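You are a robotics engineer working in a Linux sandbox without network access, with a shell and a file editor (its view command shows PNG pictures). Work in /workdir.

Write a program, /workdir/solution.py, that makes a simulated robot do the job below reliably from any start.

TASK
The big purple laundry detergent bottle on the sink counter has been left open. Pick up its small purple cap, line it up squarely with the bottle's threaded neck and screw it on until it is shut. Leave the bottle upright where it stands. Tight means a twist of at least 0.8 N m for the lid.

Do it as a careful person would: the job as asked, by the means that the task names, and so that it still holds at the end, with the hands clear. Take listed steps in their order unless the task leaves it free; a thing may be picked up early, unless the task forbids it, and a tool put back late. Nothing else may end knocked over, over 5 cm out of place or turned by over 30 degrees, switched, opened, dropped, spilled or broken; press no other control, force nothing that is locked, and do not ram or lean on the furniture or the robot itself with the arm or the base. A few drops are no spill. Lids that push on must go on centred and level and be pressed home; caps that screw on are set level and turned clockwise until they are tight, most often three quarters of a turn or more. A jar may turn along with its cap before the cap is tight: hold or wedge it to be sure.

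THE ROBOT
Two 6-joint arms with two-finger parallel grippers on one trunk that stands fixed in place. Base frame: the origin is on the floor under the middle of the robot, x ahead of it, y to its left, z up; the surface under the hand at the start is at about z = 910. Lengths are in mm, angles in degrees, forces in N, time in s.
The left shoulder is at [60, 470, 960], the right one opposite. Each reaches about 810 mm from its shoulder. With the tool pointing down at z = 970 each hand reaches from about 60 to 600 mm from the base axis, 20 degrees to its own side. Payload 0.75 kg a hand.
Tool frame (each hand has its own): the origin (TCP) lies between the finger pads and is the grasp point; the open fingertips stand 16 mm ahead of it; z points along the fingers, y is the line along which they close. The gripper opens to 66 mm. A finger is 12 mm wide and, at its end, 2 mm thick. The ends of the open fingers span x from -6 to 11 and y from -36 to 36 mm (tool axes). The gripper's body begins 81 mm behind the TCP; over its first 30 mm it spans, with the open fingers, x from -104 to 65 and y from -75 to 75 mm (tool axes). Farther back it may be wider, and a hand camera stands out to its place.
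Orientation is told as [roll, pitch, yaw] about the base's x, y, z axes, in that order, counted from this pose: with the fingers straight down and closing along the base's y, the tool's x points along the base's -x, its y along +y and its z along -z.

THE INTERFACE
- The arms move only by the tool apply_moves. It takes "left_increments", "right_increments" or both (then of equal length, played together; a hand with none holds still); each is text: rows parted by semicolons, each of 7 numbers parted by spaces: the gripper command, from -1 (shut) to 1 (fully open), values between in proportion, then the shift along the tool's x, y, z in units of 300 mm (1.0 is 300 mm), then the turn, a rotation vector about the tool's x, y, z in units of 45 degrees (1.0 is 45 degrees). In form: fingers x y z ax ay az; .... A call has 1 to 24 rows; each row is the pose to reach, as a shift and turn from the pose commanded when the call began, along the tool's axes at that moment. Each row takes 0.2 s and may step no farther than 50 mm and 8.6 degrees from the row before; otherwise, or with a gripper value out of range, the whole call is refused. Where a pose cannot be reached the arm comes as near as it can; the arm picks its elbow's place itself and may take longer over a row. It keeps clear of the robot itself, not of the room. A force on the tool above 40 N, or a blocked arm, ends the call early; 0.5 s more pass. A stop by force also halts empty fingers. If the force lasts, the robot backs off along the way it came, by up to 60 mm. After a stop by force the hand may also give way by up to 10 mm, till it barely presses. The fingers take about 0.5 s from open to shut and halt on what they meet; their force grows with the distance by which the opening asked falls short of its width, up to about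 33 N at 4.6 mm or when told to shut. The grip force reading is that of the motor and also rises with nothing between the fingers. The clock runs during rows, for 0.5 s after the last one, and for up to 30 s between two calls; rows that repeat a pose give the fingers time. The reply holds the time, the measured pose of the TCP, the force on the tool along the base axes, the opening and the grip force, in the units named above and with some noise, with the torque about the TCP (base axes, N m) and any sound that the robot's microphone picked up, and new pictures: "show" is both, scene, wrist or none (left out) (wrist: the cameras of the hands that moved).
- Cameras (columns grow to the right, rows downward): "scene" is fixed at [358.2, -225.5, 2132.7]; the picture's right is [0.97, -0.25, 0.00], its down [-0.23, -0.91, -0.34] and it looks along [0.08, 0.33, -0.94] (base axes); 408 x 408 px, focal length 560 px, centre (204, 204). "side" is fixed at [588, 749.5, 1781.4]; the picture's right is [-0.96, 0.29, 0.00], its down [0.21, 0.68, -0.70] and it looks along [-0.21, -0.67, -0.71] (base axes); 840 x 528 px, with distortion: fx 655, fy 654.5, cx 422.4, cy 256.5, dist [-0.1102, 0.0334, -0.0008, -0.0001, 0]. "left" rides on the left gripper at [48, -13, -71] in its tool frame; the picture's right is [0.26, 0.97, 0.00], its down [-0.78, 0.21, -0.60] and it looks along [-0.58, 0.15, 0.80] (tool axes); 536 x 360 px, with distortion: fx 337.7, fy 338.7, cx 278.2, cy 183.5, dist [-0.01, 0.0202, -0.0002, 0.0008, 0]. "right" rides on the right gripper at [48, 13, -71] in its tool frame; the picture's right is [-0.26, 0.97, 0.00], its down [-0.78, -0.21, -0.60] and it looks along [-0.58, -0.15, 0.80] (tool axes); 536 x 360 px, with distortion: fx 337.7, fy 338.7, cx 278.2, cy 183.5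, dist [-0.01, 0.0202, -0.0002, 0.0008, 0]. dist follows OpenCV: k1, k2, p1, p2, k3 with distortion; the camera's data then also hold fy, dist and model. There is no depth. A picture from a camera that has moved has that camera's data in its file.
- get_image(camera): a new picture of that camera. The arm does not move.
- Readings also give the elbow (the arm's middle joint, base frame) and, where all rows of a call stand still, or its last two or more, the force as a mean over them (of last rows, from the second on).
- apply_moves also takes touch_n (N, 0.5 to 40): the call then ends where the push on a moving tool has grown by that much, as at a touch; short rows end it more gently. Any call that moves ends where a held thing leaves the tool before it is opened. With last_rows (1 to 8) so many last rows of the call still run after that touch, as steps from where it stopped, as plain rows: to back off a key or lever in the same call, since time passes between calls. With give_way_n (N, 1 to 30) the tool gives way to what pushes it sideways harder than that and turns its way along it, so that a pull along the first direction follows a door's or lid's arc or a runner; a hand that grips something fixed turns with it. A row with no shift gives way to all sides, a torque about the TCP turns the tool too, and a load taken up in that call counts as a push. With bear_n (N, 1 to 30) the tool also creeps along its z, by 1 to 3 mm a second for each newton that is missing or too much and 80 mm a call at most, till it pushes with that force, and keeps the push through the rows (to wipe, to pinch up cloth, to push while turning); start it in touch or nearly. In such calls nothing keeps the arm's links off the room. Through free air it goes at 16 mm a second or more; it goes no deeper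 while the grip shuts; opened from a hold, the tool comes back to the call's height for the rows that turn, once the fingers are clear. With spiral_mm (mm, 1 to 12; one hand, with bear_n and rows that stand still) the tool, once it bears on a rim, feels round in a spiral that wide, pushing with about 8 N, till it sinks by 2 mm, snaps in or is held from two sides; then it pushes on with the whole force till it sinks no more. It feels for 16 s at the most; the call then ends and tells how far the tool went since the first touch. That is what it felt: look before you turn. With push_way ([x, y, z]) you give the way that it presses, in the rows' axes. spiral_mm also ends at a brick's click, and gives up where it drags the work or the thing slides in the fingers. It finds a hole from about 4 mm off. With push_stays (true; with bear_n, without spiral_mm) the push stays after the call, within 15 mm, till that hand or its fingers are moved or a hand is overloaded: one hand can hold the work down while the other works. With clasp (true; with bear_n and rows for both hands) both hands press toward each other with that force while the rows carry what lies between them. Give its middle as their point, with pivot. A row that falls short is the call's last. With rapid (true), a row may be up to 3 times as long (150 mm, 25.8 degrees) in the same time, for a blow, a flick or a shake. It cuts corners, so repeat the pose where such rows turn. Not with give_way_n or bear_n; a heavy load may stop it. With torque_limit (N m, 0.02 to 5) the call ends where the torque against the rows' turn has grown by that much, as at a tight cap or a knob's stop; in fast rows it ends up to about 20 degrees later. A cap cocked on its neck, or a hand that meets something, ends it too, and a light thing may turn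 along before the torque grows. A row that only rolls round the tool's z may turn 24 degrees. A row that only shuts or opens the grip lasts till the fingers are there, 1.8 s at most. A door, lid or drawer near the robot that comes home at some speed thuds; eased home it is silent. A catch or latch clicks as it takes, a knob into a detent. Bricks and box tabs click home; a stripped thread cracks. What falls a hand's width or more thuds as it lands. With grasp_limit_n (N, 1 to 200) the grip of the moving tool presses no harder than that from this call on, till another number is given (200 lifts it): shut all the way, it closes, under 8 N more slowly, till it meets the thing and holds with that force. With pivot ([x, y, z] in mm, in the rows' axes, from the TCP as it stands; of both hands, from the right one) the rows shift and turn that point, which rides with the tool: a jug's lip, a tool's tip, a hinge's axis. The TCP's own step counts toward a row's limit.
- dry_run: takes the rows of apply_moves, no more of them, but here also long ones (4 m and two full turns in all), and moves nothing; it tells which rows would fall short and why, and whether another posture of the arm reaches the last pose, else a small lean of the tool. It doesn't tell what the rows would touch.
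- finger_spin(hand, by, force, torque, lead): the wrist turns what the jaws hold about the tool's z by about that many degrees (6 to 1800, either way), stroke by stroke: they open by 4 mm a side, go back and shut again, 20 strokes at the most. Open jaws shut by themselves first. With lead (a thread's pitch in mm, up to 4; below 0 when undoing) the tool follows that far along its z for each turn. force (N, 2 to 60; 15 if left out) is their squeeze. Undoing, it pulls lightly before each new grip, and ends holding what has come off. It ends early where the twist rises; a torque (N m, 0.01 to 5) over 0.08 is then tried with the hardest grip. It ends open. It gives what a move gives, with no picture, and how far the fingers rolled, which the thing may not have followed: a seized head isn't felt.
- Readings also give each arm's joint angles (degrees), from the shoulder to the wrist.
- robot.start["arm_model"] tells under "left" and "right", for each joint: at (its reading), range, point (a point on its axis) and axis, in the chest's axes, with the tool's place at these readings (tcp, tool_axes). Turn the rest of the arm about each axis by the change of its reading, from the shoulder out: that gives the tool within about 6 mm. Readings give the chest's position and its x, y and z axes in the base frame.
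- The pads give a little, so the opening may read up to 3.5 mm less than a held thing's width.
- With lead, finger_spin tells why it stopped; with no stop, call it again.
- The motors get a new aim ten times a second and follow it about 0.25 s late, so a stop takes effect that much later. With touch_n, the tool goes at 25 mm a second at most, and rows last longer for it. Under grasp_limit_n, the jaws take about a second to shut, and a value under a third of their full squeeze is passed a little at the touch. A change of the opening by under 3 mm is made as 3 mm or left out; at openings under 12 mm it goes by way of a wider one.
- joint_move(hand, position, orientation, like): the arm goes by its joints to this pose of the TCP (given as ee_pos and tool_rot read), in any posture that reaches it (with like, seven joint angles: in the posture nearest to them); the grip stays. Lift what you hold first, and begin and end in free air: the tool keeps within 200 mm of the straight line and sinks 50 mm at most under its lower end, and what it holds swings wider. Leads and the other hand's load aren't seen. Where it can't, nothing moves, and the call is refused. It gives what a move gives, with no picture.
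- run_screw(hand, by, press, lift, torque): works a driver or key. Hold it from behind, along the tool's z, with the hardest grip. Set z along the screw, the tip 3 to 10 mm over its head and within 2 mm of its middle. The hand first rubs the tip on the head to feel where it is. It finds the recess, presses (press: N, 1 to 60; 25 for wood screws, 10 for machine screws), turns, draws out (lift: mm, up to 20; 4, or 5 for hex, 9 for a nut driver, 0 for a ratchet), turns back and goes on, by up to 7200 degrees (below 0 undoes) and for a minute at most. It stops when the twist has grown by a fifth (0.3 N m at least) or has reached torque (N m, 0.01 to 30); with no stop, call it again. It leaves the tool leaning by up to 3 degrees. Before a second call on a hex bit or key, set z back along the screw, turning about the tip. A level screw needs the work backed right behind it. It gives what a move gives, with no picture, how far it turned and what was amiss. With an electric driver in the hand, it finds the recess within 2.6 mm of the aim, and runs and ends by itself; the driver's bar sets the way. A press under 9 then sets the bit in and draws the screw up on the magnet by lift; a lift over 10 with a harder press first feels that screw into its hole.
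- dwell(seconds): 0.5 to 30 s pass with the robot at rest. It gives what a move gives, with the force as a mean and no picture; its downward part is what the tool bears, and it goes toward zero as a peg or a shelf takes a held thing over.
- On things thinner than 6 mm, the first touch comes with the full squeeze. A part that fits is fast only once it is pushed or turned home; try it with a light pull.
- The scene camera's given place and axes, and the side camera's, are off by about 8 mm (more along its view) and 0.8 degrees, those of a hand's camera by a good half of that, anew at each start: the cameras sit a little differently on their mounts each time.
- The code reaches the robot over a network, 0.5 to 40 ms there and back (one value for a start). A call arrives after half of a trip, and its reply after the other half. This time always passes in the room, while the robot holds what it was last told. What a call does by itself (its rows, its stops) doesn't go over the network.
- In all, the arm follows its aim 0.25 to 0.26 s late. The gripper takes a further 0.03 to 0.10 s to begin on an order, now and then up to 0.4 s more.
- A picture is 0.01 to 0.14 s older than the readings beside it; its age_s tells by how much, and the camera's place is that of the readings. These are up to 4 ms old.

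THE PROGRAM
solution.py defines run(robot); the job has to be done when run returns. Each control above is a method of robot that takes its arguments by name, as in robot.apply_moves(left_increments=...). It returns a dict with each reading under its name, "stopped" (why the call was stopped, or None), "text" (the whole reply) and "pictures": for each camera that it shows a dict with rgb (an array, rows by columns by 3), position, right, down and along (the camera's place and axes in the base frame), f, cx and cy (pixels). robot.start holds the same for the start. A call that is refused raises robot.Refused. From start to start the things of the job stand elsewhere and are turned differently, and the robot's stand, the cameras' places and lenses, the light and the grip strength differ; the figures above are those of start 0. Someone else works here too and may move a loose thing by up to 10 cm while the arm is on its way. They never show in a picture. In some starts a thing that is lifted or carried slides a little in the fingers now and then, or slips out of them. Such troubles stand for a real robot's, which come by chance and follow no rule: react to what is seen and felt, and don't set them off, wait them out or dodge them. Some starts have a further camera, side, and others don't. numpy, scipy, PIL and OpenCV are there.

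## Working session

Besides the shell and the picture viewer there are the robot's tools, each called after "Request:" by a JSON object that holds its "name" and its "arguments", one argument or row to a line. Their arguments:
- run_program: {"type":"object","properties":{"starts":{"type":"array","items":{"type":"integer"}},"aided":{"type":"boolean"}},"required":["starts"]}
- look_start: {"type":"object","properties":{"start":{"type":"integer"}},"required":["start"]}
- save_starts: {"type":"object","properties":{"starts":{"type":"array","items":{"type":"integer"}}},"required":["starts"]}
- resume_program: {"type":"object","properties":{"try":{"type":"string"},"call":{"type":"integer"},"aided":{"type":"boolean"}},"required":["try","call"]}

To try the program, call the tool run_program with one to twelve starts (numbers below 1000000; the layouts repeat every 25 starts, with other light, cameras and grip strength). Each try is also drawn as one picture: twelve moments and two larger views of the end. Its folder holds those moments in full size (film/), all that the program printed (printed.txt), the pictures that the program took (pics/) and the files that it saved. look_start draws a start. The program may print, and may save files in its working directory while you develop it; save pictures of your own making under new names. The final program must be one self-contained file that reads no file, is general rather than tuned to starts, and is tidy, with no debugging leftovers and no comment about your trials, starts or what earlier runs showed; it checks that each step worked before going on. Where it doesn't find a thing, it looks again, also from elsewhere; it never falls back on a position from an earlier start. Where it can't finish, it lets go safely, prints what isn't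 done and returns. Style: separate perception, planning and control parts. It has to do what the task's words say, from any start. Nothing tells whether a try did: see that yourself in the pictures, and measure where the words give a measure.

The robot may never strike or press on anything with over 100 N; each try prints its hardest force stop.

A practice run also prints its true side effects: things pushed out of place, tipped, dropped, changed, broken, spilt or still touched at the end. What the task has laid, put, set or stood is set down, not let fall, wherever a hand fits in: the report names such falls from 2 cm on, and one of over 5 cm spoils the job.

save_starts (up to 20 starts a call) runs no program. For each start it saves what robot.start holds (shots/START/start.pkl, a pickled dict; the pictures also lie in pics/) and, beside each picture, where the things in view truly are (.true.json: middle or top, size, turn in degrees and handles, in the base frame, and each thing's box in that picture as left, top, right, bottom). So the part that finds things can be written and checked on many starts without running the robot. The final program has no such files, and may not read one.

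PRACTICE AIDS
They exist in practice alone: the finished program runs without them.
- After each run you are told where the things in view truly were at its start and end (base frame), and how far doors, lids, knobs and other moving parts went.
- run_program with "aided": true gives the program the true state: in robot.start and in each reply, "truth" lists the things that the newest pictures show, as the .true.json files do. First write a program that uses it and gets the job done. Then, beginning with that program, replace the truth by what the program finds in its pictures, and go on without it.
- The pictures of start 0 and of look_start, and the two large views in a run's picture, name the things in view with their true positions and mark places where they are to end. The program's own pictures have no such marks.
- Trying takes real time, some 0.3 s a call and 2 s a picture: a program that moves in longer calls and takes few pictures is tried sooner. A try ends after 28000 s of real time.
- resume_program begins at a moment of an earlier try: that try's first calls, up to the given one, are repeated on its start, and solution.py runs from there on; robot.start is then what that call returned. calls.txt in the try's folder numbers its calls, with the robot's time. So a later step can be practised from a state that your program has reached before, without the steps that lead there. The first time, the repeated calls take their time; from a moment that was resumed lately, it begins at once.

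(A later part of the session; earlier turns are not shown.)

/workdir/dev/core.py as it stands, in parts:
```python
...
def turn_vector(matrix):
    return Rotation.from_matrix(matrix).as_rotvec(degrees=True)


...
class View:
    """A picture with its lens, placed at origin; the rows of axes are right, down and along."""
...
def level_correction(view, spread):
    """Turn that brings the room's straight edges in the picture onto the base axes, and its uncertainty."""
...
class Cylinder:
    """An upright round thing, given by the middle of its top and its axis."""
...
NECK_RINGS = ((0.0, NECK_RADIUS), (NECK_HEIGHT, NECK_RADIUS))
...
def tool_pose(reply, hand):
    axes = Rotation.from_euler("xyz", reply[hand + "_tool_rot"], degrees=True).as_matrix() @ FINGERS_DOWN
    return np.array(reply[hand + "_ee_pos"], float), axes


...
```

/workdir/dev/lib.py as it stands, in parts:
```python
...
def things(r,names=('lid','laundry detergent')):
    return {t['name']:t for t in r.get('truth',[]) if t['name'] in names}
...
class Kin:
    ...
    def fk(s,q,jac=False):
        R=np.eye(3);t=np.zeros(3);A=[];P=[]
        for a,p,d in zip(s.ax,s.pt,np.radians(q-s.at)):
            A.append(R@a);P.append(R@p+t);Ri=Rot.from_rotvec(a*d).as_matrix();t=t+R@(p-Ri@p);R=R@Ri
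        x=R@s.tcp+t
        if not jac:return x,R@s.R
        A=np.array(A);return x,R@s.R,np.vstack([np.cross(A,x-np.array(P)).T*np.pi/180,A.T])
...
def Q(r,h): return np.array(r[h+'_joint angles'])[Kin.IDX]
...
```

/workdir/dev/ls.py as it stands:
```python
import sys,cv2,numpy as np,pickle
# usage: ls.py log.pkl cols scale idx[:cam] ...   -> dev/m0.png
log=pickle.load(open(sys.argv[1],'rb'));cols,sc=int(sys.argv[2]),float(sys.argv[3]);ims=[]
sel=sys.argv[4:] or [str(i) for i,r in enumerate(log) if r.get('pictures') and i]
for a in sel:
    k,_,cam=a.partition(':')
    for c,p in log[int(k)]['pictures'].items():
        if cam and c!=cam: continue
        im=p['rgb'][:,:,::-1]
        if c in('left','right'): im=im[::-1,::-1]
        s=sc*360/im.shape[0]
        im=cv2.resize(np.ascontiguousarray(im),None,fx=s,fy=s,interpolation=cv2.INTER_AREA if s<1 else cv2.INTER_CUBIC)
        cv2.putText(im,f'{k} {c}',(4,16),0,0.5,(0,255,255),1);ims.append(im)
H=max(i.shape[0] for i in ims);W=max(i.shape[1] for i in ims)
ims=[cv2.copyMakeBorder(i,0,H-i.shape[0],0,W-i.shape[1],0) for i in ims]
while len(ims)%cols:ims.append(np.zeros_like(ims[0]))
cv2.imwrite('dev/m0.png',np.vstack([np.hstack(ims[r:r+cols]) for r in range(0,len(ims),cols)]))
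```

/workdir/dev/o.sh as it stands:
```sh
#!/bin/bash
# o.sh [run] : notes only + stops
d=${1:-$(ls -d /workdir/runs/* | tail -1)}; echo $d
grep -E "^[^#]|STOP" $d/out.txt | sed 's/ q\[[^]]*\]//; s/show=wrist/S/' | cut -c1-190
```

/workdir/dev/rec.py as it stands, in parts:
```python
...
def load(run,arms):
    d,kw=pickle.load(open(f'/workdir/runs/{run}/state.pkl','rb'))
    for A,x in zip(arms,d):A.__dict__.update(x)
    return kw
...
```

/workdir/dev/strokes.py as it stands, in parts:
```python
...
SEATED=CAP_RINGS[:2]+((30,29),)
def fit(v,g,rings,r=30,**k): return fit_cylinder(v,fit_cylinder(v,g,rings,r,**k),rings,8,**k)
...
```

View /workdir/start0/pics/000_scene.png

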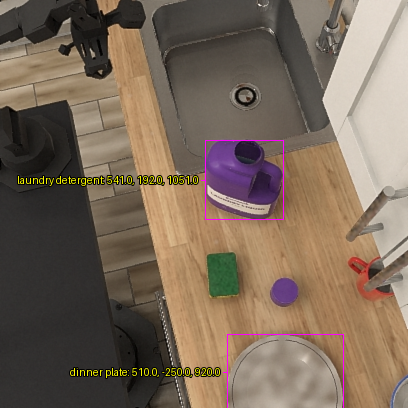

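View /workdir/start0/pics/000_side.png

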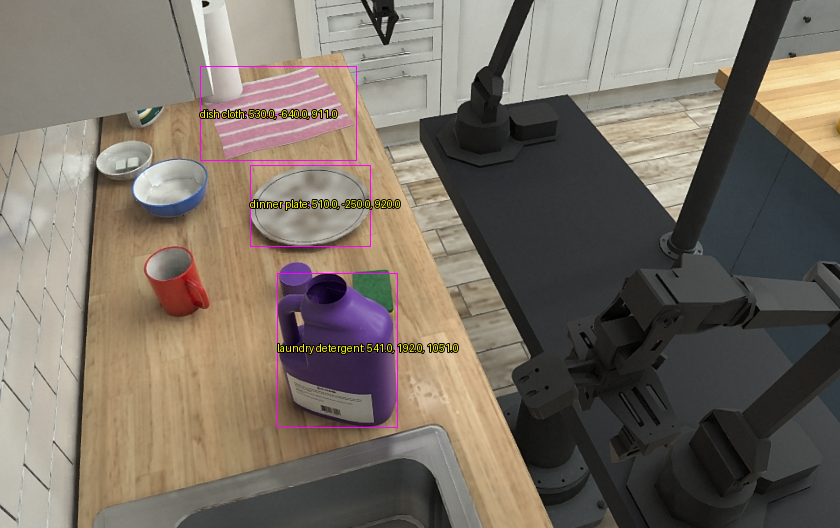

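```bash
cd /workdir; cat solution.py; cat runs/021_start0/out.txt | cut -c1-220 | head -80; cat shots/0/pics/000_scene.true.json | head -c 2500; ls shots/0/pics; nproc; free -g
```

```text
import sys,os
sys.path.insert(0,'/workdir/dev')
from strokes import *
import rec,lib,pickle
@rec.wrap
def run(robot):
    F=rec.FakeStart('008_start0');L=Arm(F,'left');R=Arm(F,'right');S=rec.load('019_start0',(L,R))
    for A in(L,R):A.robot=robot;A.reply=robot.start
    N=lambda:len(robot.log)-1
    W=S['W'];W.L=L;W.N=N
    def tr():
        r=robot.get_image(camera='right');T=lib.things(r);rel=(T['lid']['yaw']-T['laundry detergent']['yaw']+180)%360-180;print('    rel',rel);return rel
    R.move(R.pose()[0]);R.SHOULDER_LAG=0
    sh=R.links.shoulder;ref=heading_of(R.pose()[0]-sh);tot=0
    def push(a):
        nonlocal tot
        tot+=a;p,r=R.aim;R.play([(sh+turn(UP*a*s)@(p-sh),turn(UP*a*s)@r) for s in(.33,.66,1,1)]);print('   L',R.reply['left_force'],R.reply['left_torque'],'tot',tot)
    for h in range(-39,-76,-4):
        ok=L.follow(W.poses(h,1))
        R.reply=L.reply;miss=ref-heading_of(R.pose()[0]-sh)
        if miss<-0.1: push(max(2*miss,-.8))
        tr()
        if not ok:break
    for k in range(5):
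        push(-.8);tr()
    L.set_grip(1);tr();push(-tot);tr()
#1 t282 r n2 p[561.0, 106.8, 1085.6] ypr[48.4  0.6 -1.5] F[-2  0 -3] T[0.31, -0.51, 0.03] g18.8/33 q[ 49  49  46  13  -4 -14]  
#2 t283 l n5 p[563.1, 162.7, 1176.8] ypr[-39.   28.1  -0.4] F[-16  13  -9] T[-0.02, -0.28, 0.2] g55.5/33 q[ 28  11  73  17  35 -19]  
   TRUE lau [556, 160, 1052] y-87 t0 lid [556, 160, 1177] y-165 t0
    rel -78.0
#4 t285 l n5 p[563.0, 161.2, 1177.7] ypr[-43.2  27.7  -0.6] F[-16  12  -8] T[0.07, -0.27, 0.43] g55.5/33 q[ 27  12  72  25  37 -28]  
   TRUE lau [556, 160, 1052] y-87 t0 lid [557, 159, 1177] y-169 t0
    rel -82.0
#6 t286 l n5 p[563.8, 159.9, 1178.8] ypr[-47.1  27.6  -0.6] F[-15  12  -8] T[-0.03, -0.36, 0.6] g55.5/33 q[ 25  13  71  31  40 -35]  
   TRUE lau [558, 159, 1052] y-89 t0 lid [558, 159, 1177] y-172 t1
    rel -83.0
#8 t288 l n5 p[564.9, 159.5, 1180.0] ypr[-51.3  27.1  -0.6] F[-10   8  -6] T[0.07, -0.44, 0.73] g55.5/33 q[ 24  14  69  38  43 -42]  
   TRUE lau [560, 160, 1052] y-91 t0 lid [560, 159, 1177] y-176 t0
    rel -85.0
#10 t289 l n5 p[564.4, 160.0, 1180.4] ypr[-54.7  26.9  -0.5] F[-13  11  -8] T[-0.07, -0.47, 0.9] g55.5/33 q[ 22  15  68  42  47 -47]  
#11 t291 r n4 p[559.3, 107.6, 1086.1] ypr[48.8  1.  -2. ] F[9 6 0] T[-0.17, -0.23, -0.28] g18.5/32 q[ 49  49  46   9  -4 -11]  
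   L [-13.1, 8.9, -7.9] [-0.01, -0.37, 0.83] tot -0.2176934094515417
   TRUE lau [561, 160, 1052] y-93 t0 lid [560, 159, 1177] y-180 t0
    rel -87.0
#13 t292 l n5 p[564.2, 161.0, 1181.1] ypr[-58.8  26.5  -0.5] F[-12   8  -8] T[0.04, -0.38, 1.04] g55.5/33 q[ 21  17  66  46  51 -52]  
#14 t293 r n4 p[557.4, 109.1, 1085.9] ypr[49.   0.9 -2.1] F[17 14  0] T[-0.77, 0.14, -0.23] g18.5/33 q[ 50  49  46   8  -4 -10]  
   L [-12.0, 7.2, -7.5] [0.1, -0.39, 1.0] tot -0.840746429361289
   TRUE lau [561, 160, 1052] y-95 t0 lid [560, 161, 1177] y177 t0
    rel -88.0
#16 t295 l n5 p[563.5, 161.5, 1182.0] ypr[-62.8  26.2  -0.4] F[-12   5  -7] T[0.07, -0.55, 1.2] g55.5/33 q[ 19  18  63  49  55 -56]  
#17 t296 r n4 p[555.5, 110.1, 1085.9] ypr[49.1  0.9 -2.2] F[12 13  0] T[-0.45, -0.35, 0.05] g18.2/33 q[ 50  48  46   8  -4 -10]  
   L [-8.5, 5.2, -6.6] [0.07, -0.38, 0.86] tot -1.640746429361289
   TRUE lau [561, 161, 1052] y-97 t0 lid [560, 161, 1177] y173 t0
    rel -90.0
#19 t298 l n5 p[563.5, 161.7, 1182.6] ypr[-66.2  25.8  -0.4] F[-10   4  -8] T[0.12, -0.47, 1.39] g55.5/33 q[ 18  20  61  52  58 -59]  
#20 t299 r n4 p[555.2, 110.0, 1085.8] ypr[49.2  0.9 -2.1] F[ 8 13 -1] T[-0.48, -0.11, 0.25] g18.2/33 q[50 48 46  7 -4 -9]  
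   L [-8.3, 4.2, -6.4] [0.15, -0.31, 0.95] tot -2.440746429361289
   TRUE lau [561, 161, 1052] y-97 t0 lid [560, 161, 1177] y170 t0
    rel -93.0
#22 t301 l n5 p[563.2, 162.3, 1183.1] ypr[-70.   25.9  -0.5] F[-10   5  -9] T[-0.03, -0.51, 1.52] g55.2/33 q[ 17  22  57  54  63 -61]  
#23 t302 r n4 p[555.3, 109.6, 1085.7] ypr[49.1  1.  -2.1] F[-2  7  0] T[-0.08, -0.42, 0.04] g18.2/33 q[ 50  48  46   8  -4 -10]  
   L [-6.9, 4.6, -6.7] [0.07, -0.25, 1.11] tot -3.2407464293612893
   TRUE lau [561, 161, 1052] y-98 t0 lid [561, 161, 1177] y168 t0
    rel -94.0
#25 t303 l n5 p[563.4, 162.7, 1183.6] ypr[-73.9  25.8  -0.5] F[-9  4 -6] T[-0.01, -0.54, 1.73] g55.2/32 q[ 16  25  53  55  68 -62]  
#26 t305 r n4 p[555.4, 109.4, 1085.6] ypr[49.1  1.  -2.1] F[-22  -5  -4] T[0.31, -0.78, -0.06] g18.2/32 q[ 50  48  47   9  -4 -11]  
   L [-7.7, 2.4, -5.2] [0.01, -0.38, 1.29] tot -4.040746429361289
   TRUE lau [562, 160, 1052] y-98 t0 lid [562, 160, 1177] y165 t0
    rel -97.0
#28 t306 r n4 p[555.4, 109.3, 1085.5] ypr[49.1  1.2 -2.1] F[-27  -6  -6] T[0.46, -0.66, -0.04] g18.2/33 q[ 50  48  46   9  -4 -11]  
   L [-6.6, 1.9, -3.8] [0.07, -0.35, 1.23] tot -4.840746429361289
    rel -97.0
#30 t307 r n4 p[555.5, 109.2, 1085.4] ypr[49.   1.3 -2. ] F[-13   6  -4] T[0.43, -0.73, 0.02] g18.2/33 q[ 50  48  46   9  -4 -11]  
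   L [-3.5, 2.7, -4.5] [0.0, -0.32, 1.18] tot -5.640746429361289
    rel -97.0
#32 t309 r n4 p[555.4, 109.1, 1085.3] ypr[49.2  1.4 -2.1] F[-24  -3  -5] T[0.45, -0.72, 0.02] g18.2/33 q[50 48 46  6 -3 -8]  
   L [-2.1, 2.5, -2.8] [-0.11, -0.26, 1.1] tot -6.440746429361289
   TRUE lau [562, 160, 1052] y-98 t0 lid [561, 160, 1177] y165 t0
    rel -97.0
#34 t310 r n4 p[555.7, 108.9, 1085.5] ypr[49.2  1.3 -2.3] F[-22   1  -3] T[-0.06, -0.32, -0.17] g18.2/32 q[50 48 47  7 -4 -9]  
   L [-1.0, 1.5, -2.8] [-0.01, -0.21, 1.08] tot -7.240746429361288
    rel -97.0
#36 t311 r n4 p[555.7, 109.4, 1086.0] ypr[49.2  0.9 -2.3] F[12 11  5] T[-0.5, 0.53, -0.12] g18.2/33 q[50 48 46  5 -4 -7]  STOP stopped in row 4 (right hand): the arm was blocked; the commanded pose is now the measured on
   L [4.0, -2.0, 2.8] [0.03, -0.01, 0.01] tot -8.040746429361288
   TRUE lau [562, 159, 1052] y-98 t0 lid [562, 159, 1177] y165 t0
    rel -97.0
#38 t312 l n1 p[563.3, 161.5, 1183.7] ypr[-74.4  25.6  -0.6] F[ 6 -2  4] T[0.11, 0.08, -0.08] g66.0/0 q[ 16  25  52  56  68 -63]  
   TRUE lau [563, 159, 1052] y-98 t0 lid [563, 159, 1177] y165 t0
    rel -97.0
#40 t313 r n4 p[500.9, 153.0, 1086.1] ypr[54.3  1.3 -2.4] F[-12 -16   0] T[0.22, -0.19, -0.33] g18.2/34 q[ 55  49  46  10  -3 -13]  
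   L [3.6, -0.4, 3.2] [-0.08, 0.06, 0.07] tot 0.0
   TRUE lau [539, 190, 1052] y-127 t0 lid [539, 190, 1177] y137 t0
    rel -96.0
{"time_s": 0.0, "things": [{"name": "laundry detergent", "centre": [541.0, 192.0, 1051.0], "size": [165.0, 92.0, 283.0], "yaw": -33.0, "tilt": 0, "foot_top_z": [910.0, 1193.0], "handles": [[597.0, 155.0, 1073.0]], "box": [205, 140, 283, 219]}, {"name": "dish cloth", "centre": [530.0, -640.0, 911.0], "corners": [[359.0, -515.0, 911.0], [411.0, -814.0, 911.0], [709.0, -767.0, 911.0], [660.0, -471.0, 911.0]], "top_z": 915.0, "own_corners": [[709.0, -767.0, 911.0], [660.0, -471.0, 911.0], [359.0, -515.0, 911.0], [411.0, -814.0, 911.0]], "lies_open": 1.0}, {"name": "dinner plate", "centre": [510.0, -250.0, 920.0], "size": [240.0, 240.0, 20.0], "yaw": 90.0, "tilt": 0, "foot_top_z": [910.0, 930.0], "box": [227, 334, 343, 408]}]}000_left.json
000_left.png
000_left.true.json
000_right.json
000_right.png
000_right.true.json
000_scene.json
000_scene.png
000_scene.true.json
000_side.json
000_side.png
000_side.true.json
2
               total        used        free      shared  buff/cache   available
Mem:               3           0           3           0           0           3
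Swap:              0           0           0
```

```bash
cd /workdir; bash dev/o.sh runs/009_start0 | head -60; echo; grep -v "^#" runs/010_start0/out.txt | cut -c1-170 | head -50
```

```text
runs/009_start0
   TRUE lau [541, 192, 1051] y-33 t0 lid [549, 187, 1220] y131 t2
1 cap [   8.   -5. 1220.] yaw 131.0 R sees [ 19.1 -10.5  78.5] [1.  3.2] 0.99 0.73
   TRUE lau [541, 192, 1051] y-33 t0 lid [541, 193, 1224] y131 t2
7 cap [   0.    1. 1224.] yaw 131.0 R sees [ 9.2  0.9 80.8] [-0.1  1.1] 0.99 0.65
   TRUE lau [541, 192, 1051] y-33 t0 lid [542, 192, 1218] y131 t2
11 cap [   1.    0. 1218.] yaw 131.0 R sees [18.7 -1.4 76.7] [0.4 3.4] 0.98 0.72
   TRUE lau [541, 192, 1051] y-33 t0 lid [542, 192, 1214] y131 t2
13 cap [   1.    0. 1214.] yaw 131.0 R sees [14.7 -1.1 71.8] [0.  2.8] 1.0 0.68
15 cap [   1.    0. 1214.] yaw 131.0 R sees [12.8 -0.6 71.6] [-0.6  2.5] 1.0 0.66
   TRUE lau [541, 192, 1051] y-33 t0 lid [541, 192, 1214] y130 t2
17 cap [   0.    0. 1214.] yaw 130.0 R sees [17.5 -0.3 72.5] [-0.2  3.5] 1.0 0.73
   TRUE lau [541, 192, 1051] y-33 t0 lid [540, 192, 1204] y130 t2
19 cap [  -1.    0. 1204.] yaw 130.0 R sees [11.1  0.9 61. ] [0.3 1.9] 1.0 0.68
   TRUE lau [541, 192, 1051] y-33 t0 lid [540, 192, 1197] y130 t2
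21 cap [  -1.    0. 1197.] yaw 130.0 R sees [12.8  0.7 54.3] [0.8 2.3] 0.98 0.73
   TRUE lau [541, 192, 1051] y-33 t0 lid [540, 192, 1192] y130 t2
23 cap [  -1.    0. 1192.] yaw 130.0 R sees [13.3  0.4 49.4] [0.9 2.5] 0.97 0.73
   TRUE lau [541, 192, 1051] y-33 t0 lid [540, 192, 1186] y130 t2
25 cap [  -1.    0. 1186.] yaw 130.0 R sees [12.8  0.3 43.3] [0.9 2.3] 0.91 0.72
   TRUE lau [541, 192, 1051] y-33 t0 lid [540, 192, 1182] y130 t2
27 cap [  -1.    0. 1182.] yaw 130.0 R sees [12.8  0.5 39.8] [0.7 3. ] 0.26 0.52

   TRUE lau [540, 192, 1052] y-33 t0 lid [541, 192, 1180] y130 t0
   TRUE lau [540, 191, 1051] y-33 t0 lid [540, 191, 1179] y130 t0
   TRUE lau [540, 191, 1051] y-33 t0 lid [540, 191, 1179] y122 t0
   TRUE lau [540, 191, 1051] y-34 t0 lid [540, 191, 1179] y112 t0
   TRUE lau [540, 191, 1051] y-34 t0 lid [540, 191, 1179] y103 t0
   TRUE lau [540, 191, 1051] y-34 t0 lid [540, 191, 1179] y93 t0
```

```bash
cd /workdir; python3 -c "
import pickle
log=pickle.load(open('runs/008_start0/log.pkl','rb'))
print([(i,list(r['pictures'])) for i,r in enumerate(log) if r.get('pictures')])
print(log[0].keys()); print(log[5]['text'])
print(log[0]['pictures']['scene'].keys())
"; ls runs/008_start0 runs/008_start0/film; bash dev/o.sh runs/008_start0 | cut -c1-150
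```

```text
[(0, ['scene', 'right', 'left', 'side']), (2, ['left']), (3, ['left']), (5, ['right']), (6, ['right']), (12, ['left']), (17, ['left']), (23, ['left']), (30, ['right']), (35, ['right']), (41, ['right']), (47, ['right']), (51, ['right']), (57, ['right']), (63, ['left']), (69, ['left']), (75, ['left']), (81, ['left']), (82, ['side']), (87, ['left']), (89, ['left']), (95, ['left']), (97, ['right'])]
dict_keys(['stopped', 'text', 't', 'left_ee_pos', 'left_tool_rot', 'left_force', 'left_torque', 'left_finger_gap', 'left_grip_force', 'left_joint angles', 'left_elbow', 'right_ee_pos', 'right_tool_rot', 'right_force', 'right_torque', 'right_finger_gap', 'right_grip_force', 'right_joint angles', 'right_elbow', 'chest position', 'chest axes', 'truth', 'pictures', 'arm_model'])
t: 8.6
left_ee_pos: [399.2, 401.2, 1231.3]
left_tool_rot: [0.4, -54.7, -15.2]
left_force: [6.8, -0.3, 6.2]
left_mean force: [7.29, -1.44, 6.89]
left_torque: [0.13, 0.34, 0.02]
left_finger_gap: 66.0
left_grip_force: 0.0
left_joint angles: [8.6, -30.3, 0.0, 101.3, 6.1, 54.6, -7.4]
left_elbow: [-39.2, 485.1, 1248.7]
right_ee_pos: [399.2, -401.0, 1229.9]
right_tool_rot: [-0.2, -55.1, 15.1]
right_force: [9.2, 1.2, 9.2]
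right_mean force: [8.96, 0.98, 9.58]
right_torque: [-0.15, 0.38, 0.06]
right_finger_gap: 66.0
right_grip_force: 0.1
right_joint angles: [8.4, -30.6, 0.0, 102.0, 6.6, 53.9, -7.8]
right_elbow: [-39.9, -485.0, 1248.9]
right joints allow a turn about the tool's z of: [180.0, -160.0]
chest position: [-0.0, 0.1, 960.1]
chest axes: [[1.0, 0.0, 0.0], [0.0, 1.0, 0.0], [0.0, 0.0, 1.0]]
dict_keys(['position', 'right', 'down', 'along', 'f', 'cx', 'cy', 'age_s', 'rgb'])
runs/008_start0:
calls.txt
film
film.png
log.pkl
out.txt
pics
printed.txt
solution.py
state.pkl

runs/008_start0/film:
00_0s.png
01_13s.png
02_18s.png
03_33s.png
04_44s.png
05_55s.png
06_61s.png
07_72s.png
08_83s.png
09_95s.png
10_102s.png
11_112s.png
runs/008_start0
   TRUE lau [541, 192, 1051] y-33 t0
cal 0.921875
cal 0.90625
   TRUE lau [541, 192, 1051] y-33 t0 lid [570, -50, 930] y90 t0
12 neck [ 540.9  199.  1157.7] 1.0 0.20421798403615068
17 neck [ 543.8  199.5 1157.1] 0.9333333333333333 0.19420984241519987
23 neck [ 544.6  198.9 1156.9] 0.8833333333333333 0.19894725437947638
30 cap [573.  -45.1 950.3] 0.9416666666666667 0.2924199686205852
35 cap [569.6 -44.4 953.7] 0.9666666666666667 0.3226061287095338
41 cap [569.1 -44.3 953.9] 0.575 0.40149790716600736
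47 cap [-0.3 -0.2 -0.7] 0.43333333333333335
   TRUE lau [541, 192, 1051] y-33 t0 lid [381, -104, 1173] y105 t3
   TRUE lau [541, 192, 1051] y-33 t0 lid [380, -44, 1169] y105 t3
57 held [ 0.9 -1.3  5.9] [ 1.1 -0.  57.3] 0.24166666666666667 0.12311227162907737
   TRUE lau [541, 192, 1051] y-33 t0 lid [380, -44, 1170] y105 t3
63 capL [ 392.3  -44.7 1202.8] [-0.5 -4.  57.2] 0.21666666666666667 0.24101558381350768
   TRUE lau [541, 192, 1051] y-33 t0 lid [380, -45, 1170] y105 t3
69 capL [ 389.9  -42.9 1202. ] [-0.8 -4.3 57.1] 0.20833333333333334 0.23025859706076093
   TRUE lau [541, 192, 1051] y-33 t0 lid [384, -49, 1176] y104 t4
75 capL [ 392.1  -44.6 1191.2] [-3.1 -3.2 57.1] 0.5833333333333334 0.22112806121305112
   TRUE lau [541, 192, 1051] y-33 t0 lid [394, -60, 1176] y103 t4
81 capL [  9.6 -10.3  23.8] [-3.9 -1.7 57.1] 0.45
82 side
   TRUE lau [541, 192, 1051] y-33 t0 lid [389, -63, 1176] y102 t2
87 held [  8.5 -10.5  26.8] [ 0.7  2.4 57.2] 0.7666666666666667 0.24318938894510214
   TRUE lau [541, 192, 1051] y-33 t0 lid [481, 223, 1227] y130 t2
   TRUE lau [541, 192, 1051] y-33 t0 lid [549, 187, 1218] y131 t2
95 held [13.8 -5.7 26.6] [ 1.4  1.7 57.3] 0.825 0.2308764169535545
   TRUE lau [541, 192, 1051] y-33 t0 lid [549, 187, 1220] y131 t2
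97 R sees [ 533.1  189.2 1169.5] 0.9916666666666667 [ 19.1 -10.5  78.5] [ 0.9  3.3 57.2] 0.7333333333333333
97 end [13.6 -5.8 75.3]
```

```bash
cd /workdir; python3 dev/ls.py runs/008_start0/log.pkl 3 0.9 23 35 47 57 63 69 75 81 82 89 95 97
```

```text
(no output)
```

View /workdir/dev/m0.png

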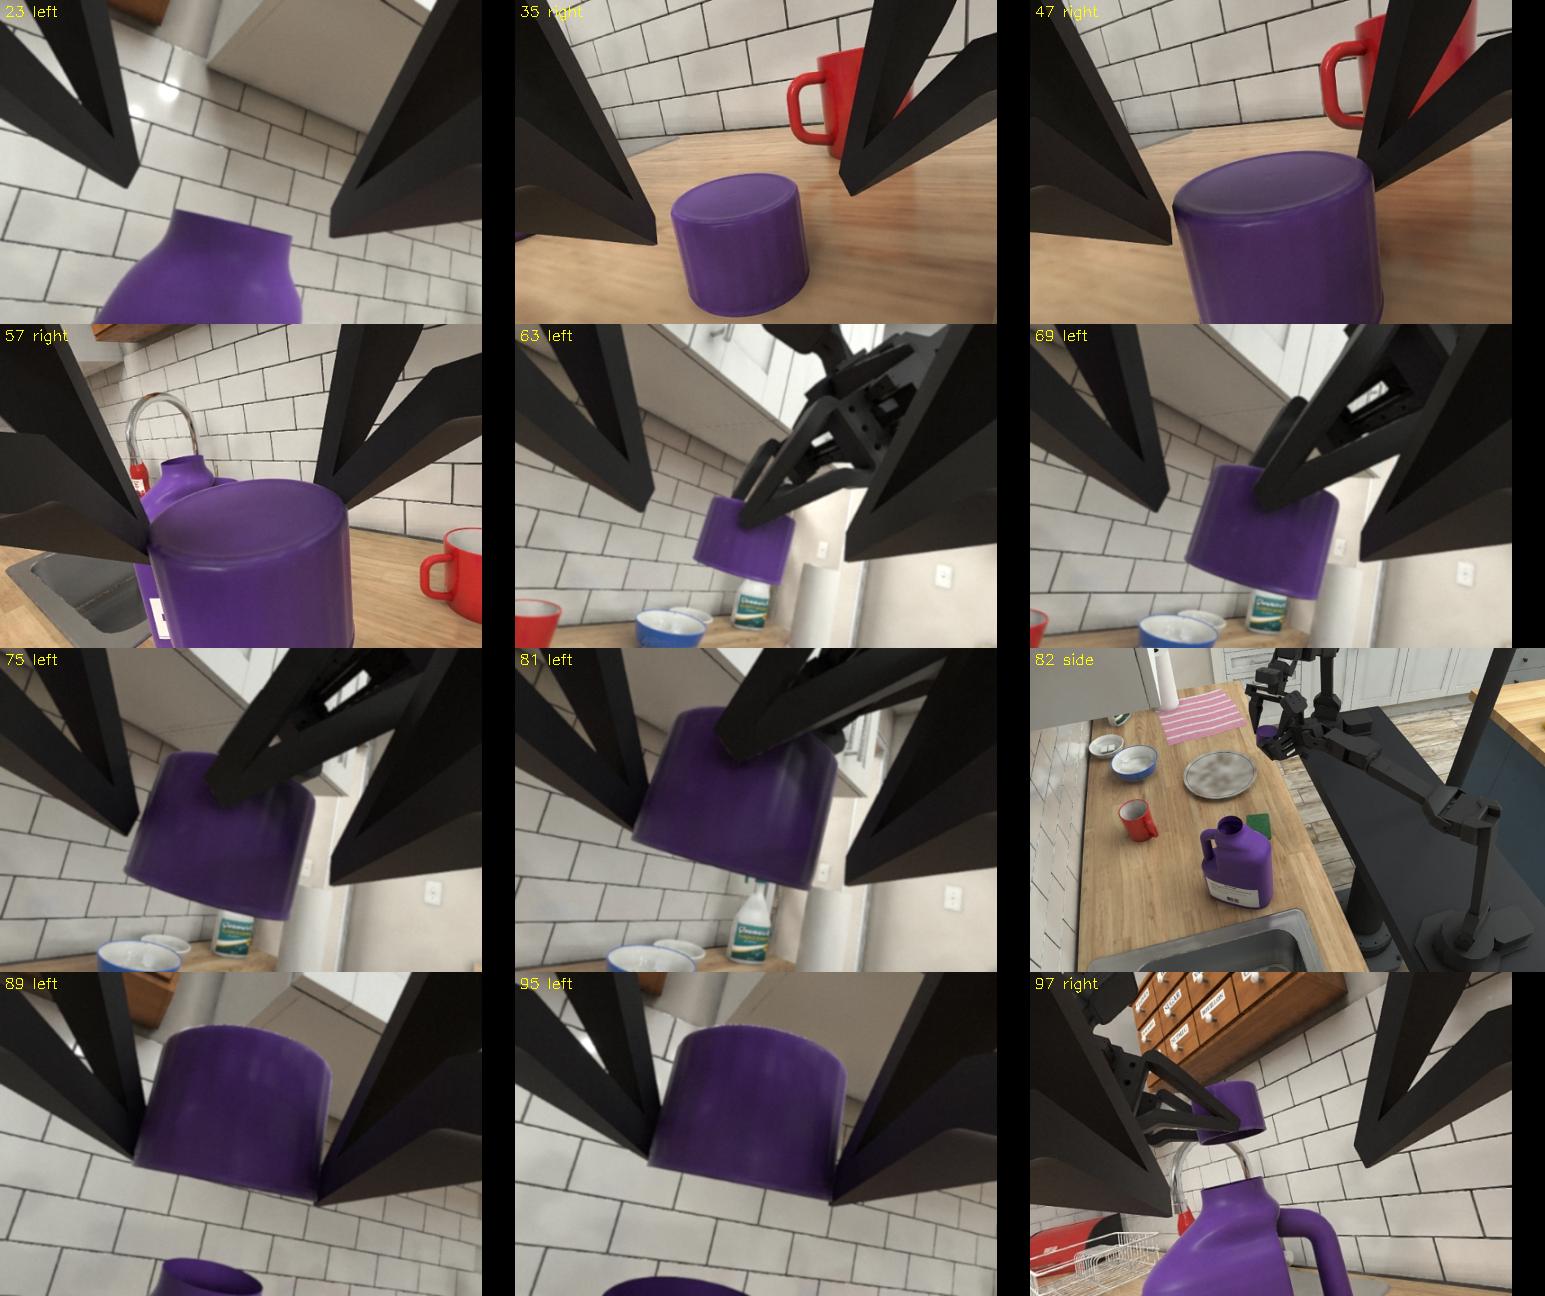

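```bash
cd /workdir; cat > dev/kin1.py <<'E'
import sys,pickle,glob
sys.path.insert(0,'/workdir/dev')
from strokes import *
import lib
np.set_printoptions(precision=1,suppress=True,linewidth=200)
log0=pickle.load(open('runs/008_start0/log.pkl','rb'));start=log0[0]
mount=pickle.load(open('runs/008_start0/state.pkl','rb'))[0][0]['mount']
K=lib.Kin(start,'left');D=[]
for run in ['008','011','012','013','014','015','016','017','019']:
    log=pickle.load(open(f'runs/{run}_start0/log.pkl','rb'))
    for i,r in enumerate(log):
        if i==0 or 'left' not in (r.get('pictures') or {}):continue
        T=lib.things(r);p,R=tool_pose(r,'left');v=View(r['pictures']['left'])
        def place(R): v.origin,v.axes=p+R@mount[0],mount[1]@R.T
        place(R);c,d=level_correction(v,3);Rt=c@R;place(Rt);c,d=level_correction(v,3);Rt=c@Rt;place(Rt)
        pos=None
        if r['left_finger_gap']>60:
            if run=='008' and i in(12,17,23):
                t=np.r_[T['laundry detergent']['centre'][:2],1169];f=fit(v,Cylinder(t+[3,7,-12]),NECK_RINGS,foot=False)
                if f.seen>.6:pos=p+t-f.top
            elif run!='008' and 'lid' in T:
                t=np.array(T['lid']['centre'])+[0,0,20];f=fit(v,Cylinder(t+[3,7,-12]),SEATED,foot=False)
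                if f.seen>.6:pos=p+t-f.top
        D.append((run,i,lib.Q(r,'left'),p,R,Rt,d,pos,r['left_finger_gap']))
pickle.dump((start,D),open('dev/kin1.pkl','wb'))
for run,i,q,p,R,Rt,d,pos,g in D:
    x,Rx=K.fk(q)
    print(run,i,q,'fk-read',x-p,'rot',turn_vector(Rt@R.T),round(d,2),'pos',None if pos is None else pos-p,g)
E
python3 dev/kin1.py | cut -c1-190
```

```text
008 2 [  8.6 -30.2 101.2   6.1  54.7  -7.4] fk-read [ 0. -0. -0.] rot [ 0.4 -2.3  1.1] 0.22 pos None 66.0
008 3 [  8.6 -30.2 101.2   6.1  54.7  -7.4] fk-read [ 0.1 -0.  -0. ] rot [ 0.4 -2.4  1.1] 0.23 pos None 66.0
008 12 [ 29.1 -20.4 100.7   3.1  46.9  -2.9] fk-read [-0.1 -0.4  0.3] rot [-0.4 -2.4  0.5] 0.2 pos [ 0.1 -7.  11.3] 66.0
008 17 [ 28.5 -11.1 100.1   4.4  28.8  -4.8] fk-read [-0.6 -0.2  0.7] rot [-0.5 -2.5  0.2] 0.19 pos [-2.8 -7.5 11.9] 66.0
008 23 [28.3 -5.1 94.8  4.3 27.8 -4.5] fk-read [0.3 0.2 0.4] rot [-0.4 -2.3  0.2] 0.2 pos [-3.6 -6.9 12.1] 66.0
008 63 [57.9 -8.2 97.1  0.2 28.7  0. ] fk-read [-0.2  0.5  0.3] rot [-1.5 -1.7  0.2] 0.24 pos None 66.0
008 69 [56.7  4.3 82.9  2.6 30.6 -3.1] fk-read [-0.3 -0.1  0.7] rot [-1.4 -1.7  0.4] 0.23 pos None 66.0
008 75 [56.7 10.8 73.8  3.2 33.9 -4.3] fk-read [ 0.3 -0.1 -0.3] rot [-1.3 -1.8  0.4] 0.22 pos None 66.0
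008 81 [56.6 15.1 70.2  2.7 31.9 -3.9] fk-read [-0.1  0.5  0.7] rot [-1.4 -1.6  0.2] 0.21 pos None 66.0
008 87 [56.8 15.  70.7  3.4 31.4 -3.7] fk-read [-0.   0.2  0.8] rot [-1.5 -1.7  0.4] 0.24 pos None 56.8
008 89 [ 29.  -10.7  93.    2.6  34.9  -2.6] fk-read [-0.3 -0.3  0.4] rot [-0.4 -2.   0.4] 0.15 pos None 56.8
008 95 [28.6  4.3 77.2  3.  36.4 -3. ] fk-read [-0.1  0.1  0.4] rot [-0.4 -2.3  0.5] 0.23 pos None 56.8
011 7 [ 12.7  17.   62.4  52.4  69.3 -63.1] fk-read [ 0.1  0.6 -0.3] rot [ 0.8 -0.8  2.3] 0.14 pos [-3.2 -0.5 -2.8] 66.0
011 13 [ 17.7   6.6  79.3  46.6  46.  -53. ] fk-read [-0.3  0.2  0.6] rot [ 0.5 -1.1  2.1] 0.19 pos None 66.0
011 19 [27.2  2.3 83.8  9.  31.9 -9.4] fk-read [0.1 0.3 0.6] rot [-0.4 -2.3  0.8] 0.24 pos [-8.4 -4.6  4.9] 66.0
011 23 [ 37.6   5.7  79.1 -35.1  43.   41.6] fk-read [ 0.   0.3 -0.5] rot [-0.6 -2.2 -1.1] 0.25 pos None 66.0
011 25 [ 45.2  16.   64.4 -52.   67.1  62.4] fk-read [-0.7 -0.3  0.6] rot [-0.4 -2.3 -1.3] 0.2 pos [ -8.1 -13.2   4.6] 66.0
011 29 [ 38.8   6.5  77.9 -38.6  45.9  44. ] fk-read [ 0.3  0.3 -0.6] rot [-0.5 -2.3 -1. ] 0.24 pos None 66.0
011 31 [29.1  3.  82.3 -0.5 34.4 -0.1] fk-read [ 0.2  0.2 -0.3] rot [-0.4 -2.2  0.4] 0.24 pos [-8.5 -5.9  5.3] 66.0
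011 34 [ 19.    6.6  77.7  39.1  46.5 -45.6] fk-read [-0.1  0.3  0.2] rot [ 0.3 -1.4  1.9] 0.22 pos [-4.9 -0.3  0.6] 66.0
011 37 [ 12.1  17.4  63.1  54.9  69.4 -65.1] fk-read [-0.4 -0.2  0.3] rot [ 0.9 -0.7  2.5] 0.12 pos [-2.4  0.1 -3.7] 66.0
012 5 [ 47.3   4.8  84.1 -54.   57.5  68.8] fk-read [-0.2 -0.2  0.6] rot [-0.7 -1.8 -1.8] 0.22 pos [-10.8 -13.2   3.6] 66.0
012 11 [ 44.9  10.4  74.2 -53.   60.8  63.7] fk-read [ 0.   0.1 -0. ] rot [-0.5 -2.3 -1.6] 0.22 pos [ -9.2 -13.2   4.6] 66.0
012 14 [ 42.4  13.9  68.7 -50.4  60.3  59.9] fk-read [-0.1 -0.  -0.1] rot [-0.4 -2.1 -1.2] 0.23 pos [ -8.8 -12.6   4.5] 66.0
012 30 [ 48.6   5.3  80.8 -54.4  62.   67.3] fk-read [-0.4 -0.4  0.8] rot [-0.7 -2.3 -1.5] 0.21 pos [ -9.9 -13.6   3.9] 66.0
012 33 [ 43.8   9.6  74.9 -51.6  59.8  62.1] fk-read [-0.2 -0.4  0.2] rot [-0.5 -2.4 -1.4] 0.21 pos [ -8.5 -13.    4.6] 66.0
012 39 [ 41.2  13.   69.9 -49.5  58.7  59.1] fk-read [-0.2 -0.3  0. ] rot [-0.4 -2.1 -1. ] 0.22 pos [ -8.4 -12.8   4.8] 66.0
012 55 [ 47.7   4.4  82.2 -54.1  61.1  67. ] fk-read [ 0.1  0.1 -0.4] rot [-0.6 -2.  -1.5] 0.2 pos [-10.3 -13.8   4.2] 66.0
012 59 [ 43.1   8.5  76.7 -52.2  59.   63. ] fk-read [-0.1 -0.2  0.3] rot [-0.5 -2.2 -1.5] 0.21 pos [ -8.7 -13.4   4.4] 66.0
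012 65 [ 40.7  12.   71.8 -49.9  58.1  59.5] fk-read [-0.   0.1  0.1] rot [-0.4 -2.2 -1.3] 0.25 pos [ -8.5 -13.1   5. ] 66.0
012 81 [ 46.7   3.5  82.6 -53.9  61.4  66.3] fk-read [-0.1 -0.3 -0.2] rot [-0.7 -2.1 -1.5] 0.23 pos [ -9.1 -12.9   4.6] 66.0
012 84 [ 46.2   2.2  84.5 -53.6  60.4  66. ] fk-read [ 0.  -0.2 -0. ] rot [-0.6 -2.  -1.4] 0.19 pos [ -8.7 -13.1   4.8] 65.8
012 87 [ 43.3   5.5  80.5 -52.4  58.5  63.5] fk-read [-0.  -0.2  0.5] rot [-0.5 -2.2 -1.5] 0.2 pos [ -8.3 -12.5   4.6] 65.8
012 103 [ 50.3  -1.8  89.5 -55.6  63.1  69.9] fk-read [0.3 0.3 0.5] rot [-0.7 -1.8 -1.6] 0.21 pos [ -9.7 -13.2   4.9] 65.8
012 105 [ 44.1   1.7  85.5 -53.7  58.6  65.4] fk-read [-0.2  0.3  0.6] rot [-0.5 -2.  -1.5] 0.19 pos [ -8.6 -12.5   5.1] 65.8
012 108 [ 41.4   5.   81.6 -52.1  56.6  63. ] fk-read [ 0.3  0.2 -0.5] rot [-0.5 -2.2 -1.6] 0.23 pos [ -8.8 -12.7   5.2] 65.8
015 5 [ 36.5   6.6  79.1 -38.8  44.   45.1] fk-read [-0.2  0.1  0.4] rot [-0.5 -2.2 -1.1] 0.25 pos [ -9.2 -11.9   5.3] 65.8
015 9 [ 20.8  -6.3  94.3  22.7  37.2 -27.1] fk-read [-0.1  0.1  0.4] rot [ 0.1 -2.   1.3] 0.27 pos [-7.5 -1.3  3.3] 65.8
015 15 [ 22.2   0.9  84.3  24.5  39.5 -27.3] fk-read [0.3 0.4 0.9] rot [-0.  -2.2  1.3] 0.23 pos [-6.4 -2.6  3.7] 65.8
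015 20 [ 23.2   5.7  78.7  22.3  40.5 -24.8] fk-read [ 0.2  0.5 -0.2] rot [ 0.  -1.9  0.9] 0.31 pos None 65.8
016 3 [ 12.7  13.8  71.5  58.9  63.9 -71.6] fk-read [0.2 0.2 0.1] rot [ 1.1 -0.6  2.4] 0.14 pos None 66.0
016 7 [  7.   11.7  75.3  60.6  69.5 -75.4] fk-read [-0.  -0.2  0.5] rot [ 1.4 -0.4  2.5] 0.11 pos [-3.1  2.1 -5. ] 66.0
016 9 [ 14.3  -0.2  90.9  53.   44.5 -61.7] fk-read [-0.2 -0.3 -0.3] rot [ 0.8 -0.9  2.2] 0.16 pos [-8.3  5.8 -3.2] 66.0
016 11 [ 27.5  -4.2  95.4  10.5  25.9 -10.6] fk-read [0.  0.3 0.3] rot [-0.3 -2.   0.7] 0.23 pos [-9.5 -3.8  5.1] 66.0
016 13 [ 39.7  -1.4  92.8 -42.9  38.6  51.5] fk-read [-0.1  0.1 -0. ] rot [-0.7 -2.  -1.4] 0.29 pos [-12.1 -11.4   3.8] 66.0
016 15 [ 46.5   6.6  82.4 -55.2  58.9  69.1] fk-read [0.  0.3 0.7] rot [-0.7 -1.8 -1.4] 0.23 pos [-10.2 -13.7   3.5] 66.0
016 17 [ 46.5   6.4  82.4 -55.5  59.1  69. ] fk-read [-0.   0.3  1.1] rot [-0.6 -2.  -1.6] 0.22 pos [-10.5 -13.6   3.8] 66.0
016 23 [ 44.6  10.4  73.9 -52.6  60.6  63.2] fk-read [ 0.  -0.1 -0. ] rot [-0.5 -2.4 -1.5] 0.22 pos [ -9.2 -13.2   4.6] 66.0
016 48 [ 19.4  16.7  65.   52.3  58.  -59.6] fk-read [ 0.   0.1 -0.4] rot [ 0.7 -0.8  2.4] 0.16 pos [-3.5 -1.3 -2.6] 66.0
016 52 [ 46.9   3.1  84.6 -55.1  55.5  67.7] fk-read [-0.5  0.   0.4] rot [-0.7 -1.8 -1.6] 0.21 pos [-10.7 -13.    4.3] 66.0
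016 55 [ 47.6  15.4  67.2 -53.3  63.6  63.6] fk-read [-0.  -0.1 -0.4] rot [-0.6 -2.2 -1.5] 0.23 pos [ -9.1 -13.5   4.5] 66.0
016 74 [ 19.5  17.6  63.6  51.8  58.4 -59.1] fk-read [0.3 0.3 0.1] rot [ 0.6 -0.8  2.3] 0.15 pos None 66.0
016 78 [ 51.9  10.2  74.3 -56.1  61.5  68.4] fk-read [0.2 0.8 0.1] rot [-0.7 -1.9 -2. ] 0.23 pos [-11.3 -13.6   3.7] 66.0
016 82 [ 47.9  16.8  65.  -53.2  64.8  63.1] fk-read [-0.  -0.1  0.5] rot [-0.6 -2.3 -1.8] 0.22 pos [ -9.3 -13.2   3.8] 66.0
016 99 [ 23.3  14.3  68.4  43.1  47.2 -48.3] fk-read [-0.1 -0.1  0.7] rot [ 0.2 -1.2  1.9] 0.2 pos [-4.1 -1.7  0.1] 66.0
016 103 [ 30.3  -0.9  88.4  11.7  30.5 -12.5] fk-read [-0.2 -0.5  0.2] rot [-0.5 -2.3  0.8] 0.19 pos [-9.5 -3.8  4.8] 66.0
016 109 [30.7  6.2 80.1  8.7 33.  -9. ] fk-read [0.2 0.3 0.3] rot [-0.5 -2.1  0.6] 0.24 pos [-8.1 -4.9  4.8] 66.0
```

```bash
cd /workdir; cat > dev/kin2.py <<'E'
import sys,pickle
sys.path.insert(0,'/workdir/dev')
from core import *
import lib
from scipy.optimize import least_squares
np.set_printoptions(precision=2,suppress=True,linewidth=200)
start,D=pickle.load(open('dev/kin1.pkl','rb'));K=lib.Kin(start,'left')
def pred(x,d):
    run,i,q,p,R,Rt,dd,pos,g=d
    x0,R0,J=K.fk(q,True);w=J[3:]@x[:6]+R@x[6:9];return w,J[:3]@x[:6]+R@x[9:12]
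def res(x,usepos):
    o=[]
    for d in D:
        w,dp=pred(x,d);o+=list((w-turn_vector(d[5]@d[4].T))/.2)
        if usepos and d[7] is not None and d[0]!='008':o+=list((dp-(d[7]-d[3]))/.7)
    return np.r_[o,x[:6]/2,x[6:9]/.5,x[9:]/2]
for usepos in(0,1):
    x=least_squares(res,np.zeros(12),args=(usepos,)).x;print(x)
    E=np.array([pred(x,d)[0]-turn_vector(d[5]@d[4].T) for d in D]);print('rot rms',E.std(0),E.mean(0))
    P=np.array([np.r_[pred(x,d)[1]-(d[7]-d[3]),d[2][3]] for d in D if d[7] is not None and d[0]!='008']);print('pos',P.mean(0),P.std(0))
    if not usepos:print(P[np.argsort(P[:,3])][::3])
E
python3 dev/kin2.py
```

```text
[ 0.5   0.03  0.03 -1.56 -2.37  1.   -0.26  0.14 -0.06  0.    0.    0.  ]
rot rms [0.06 0.13 0.14] [-0.01 -0.    0.  ]
pos [ 11.25   2.71   1.73 -22.13] [ 0.96  2.04  0.54 42.15]
[[ 12.2    4.1    2.65 -56.1 ]
 [ 12.08   4.06   2.41 -55.2 ]
 [ 12.34   4.61   1.89 -54.1 ]
 [ 10.95   3.43   1.03 -53.7 ]
 [ 11.14   4.19   2.68 -53.2 ]
 [ 10.56   3.46   1.62 -52.4 ]
 [ 10.72   4.67   2.   -52.  ]
 [ 10.89   4.38   1.53 -49.9 ]
 [ 10.74   3.82   1.49 -38.8 ]
 [ 11.42   2.08   1.23   9.  ]
 [ 12.14   0.89   1.09  22.7 ]
 [  9.44   1.19   1.43  43.1 ]
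 [ 13.63  -4.46   3.13  53.  ]]
[ 1.13 -0.68  0.75 -1.53 -2.37  1.26 -0.81  0.13 -0.08  5.37 -1.16 -3.97]
rot rms [0.07 0.12 0.14] [-0.01  0.   -0.  ]
pos [  0.08  -0.03   0.02 -22.13] [ 0.82  1.01  0.72 42.15]
```

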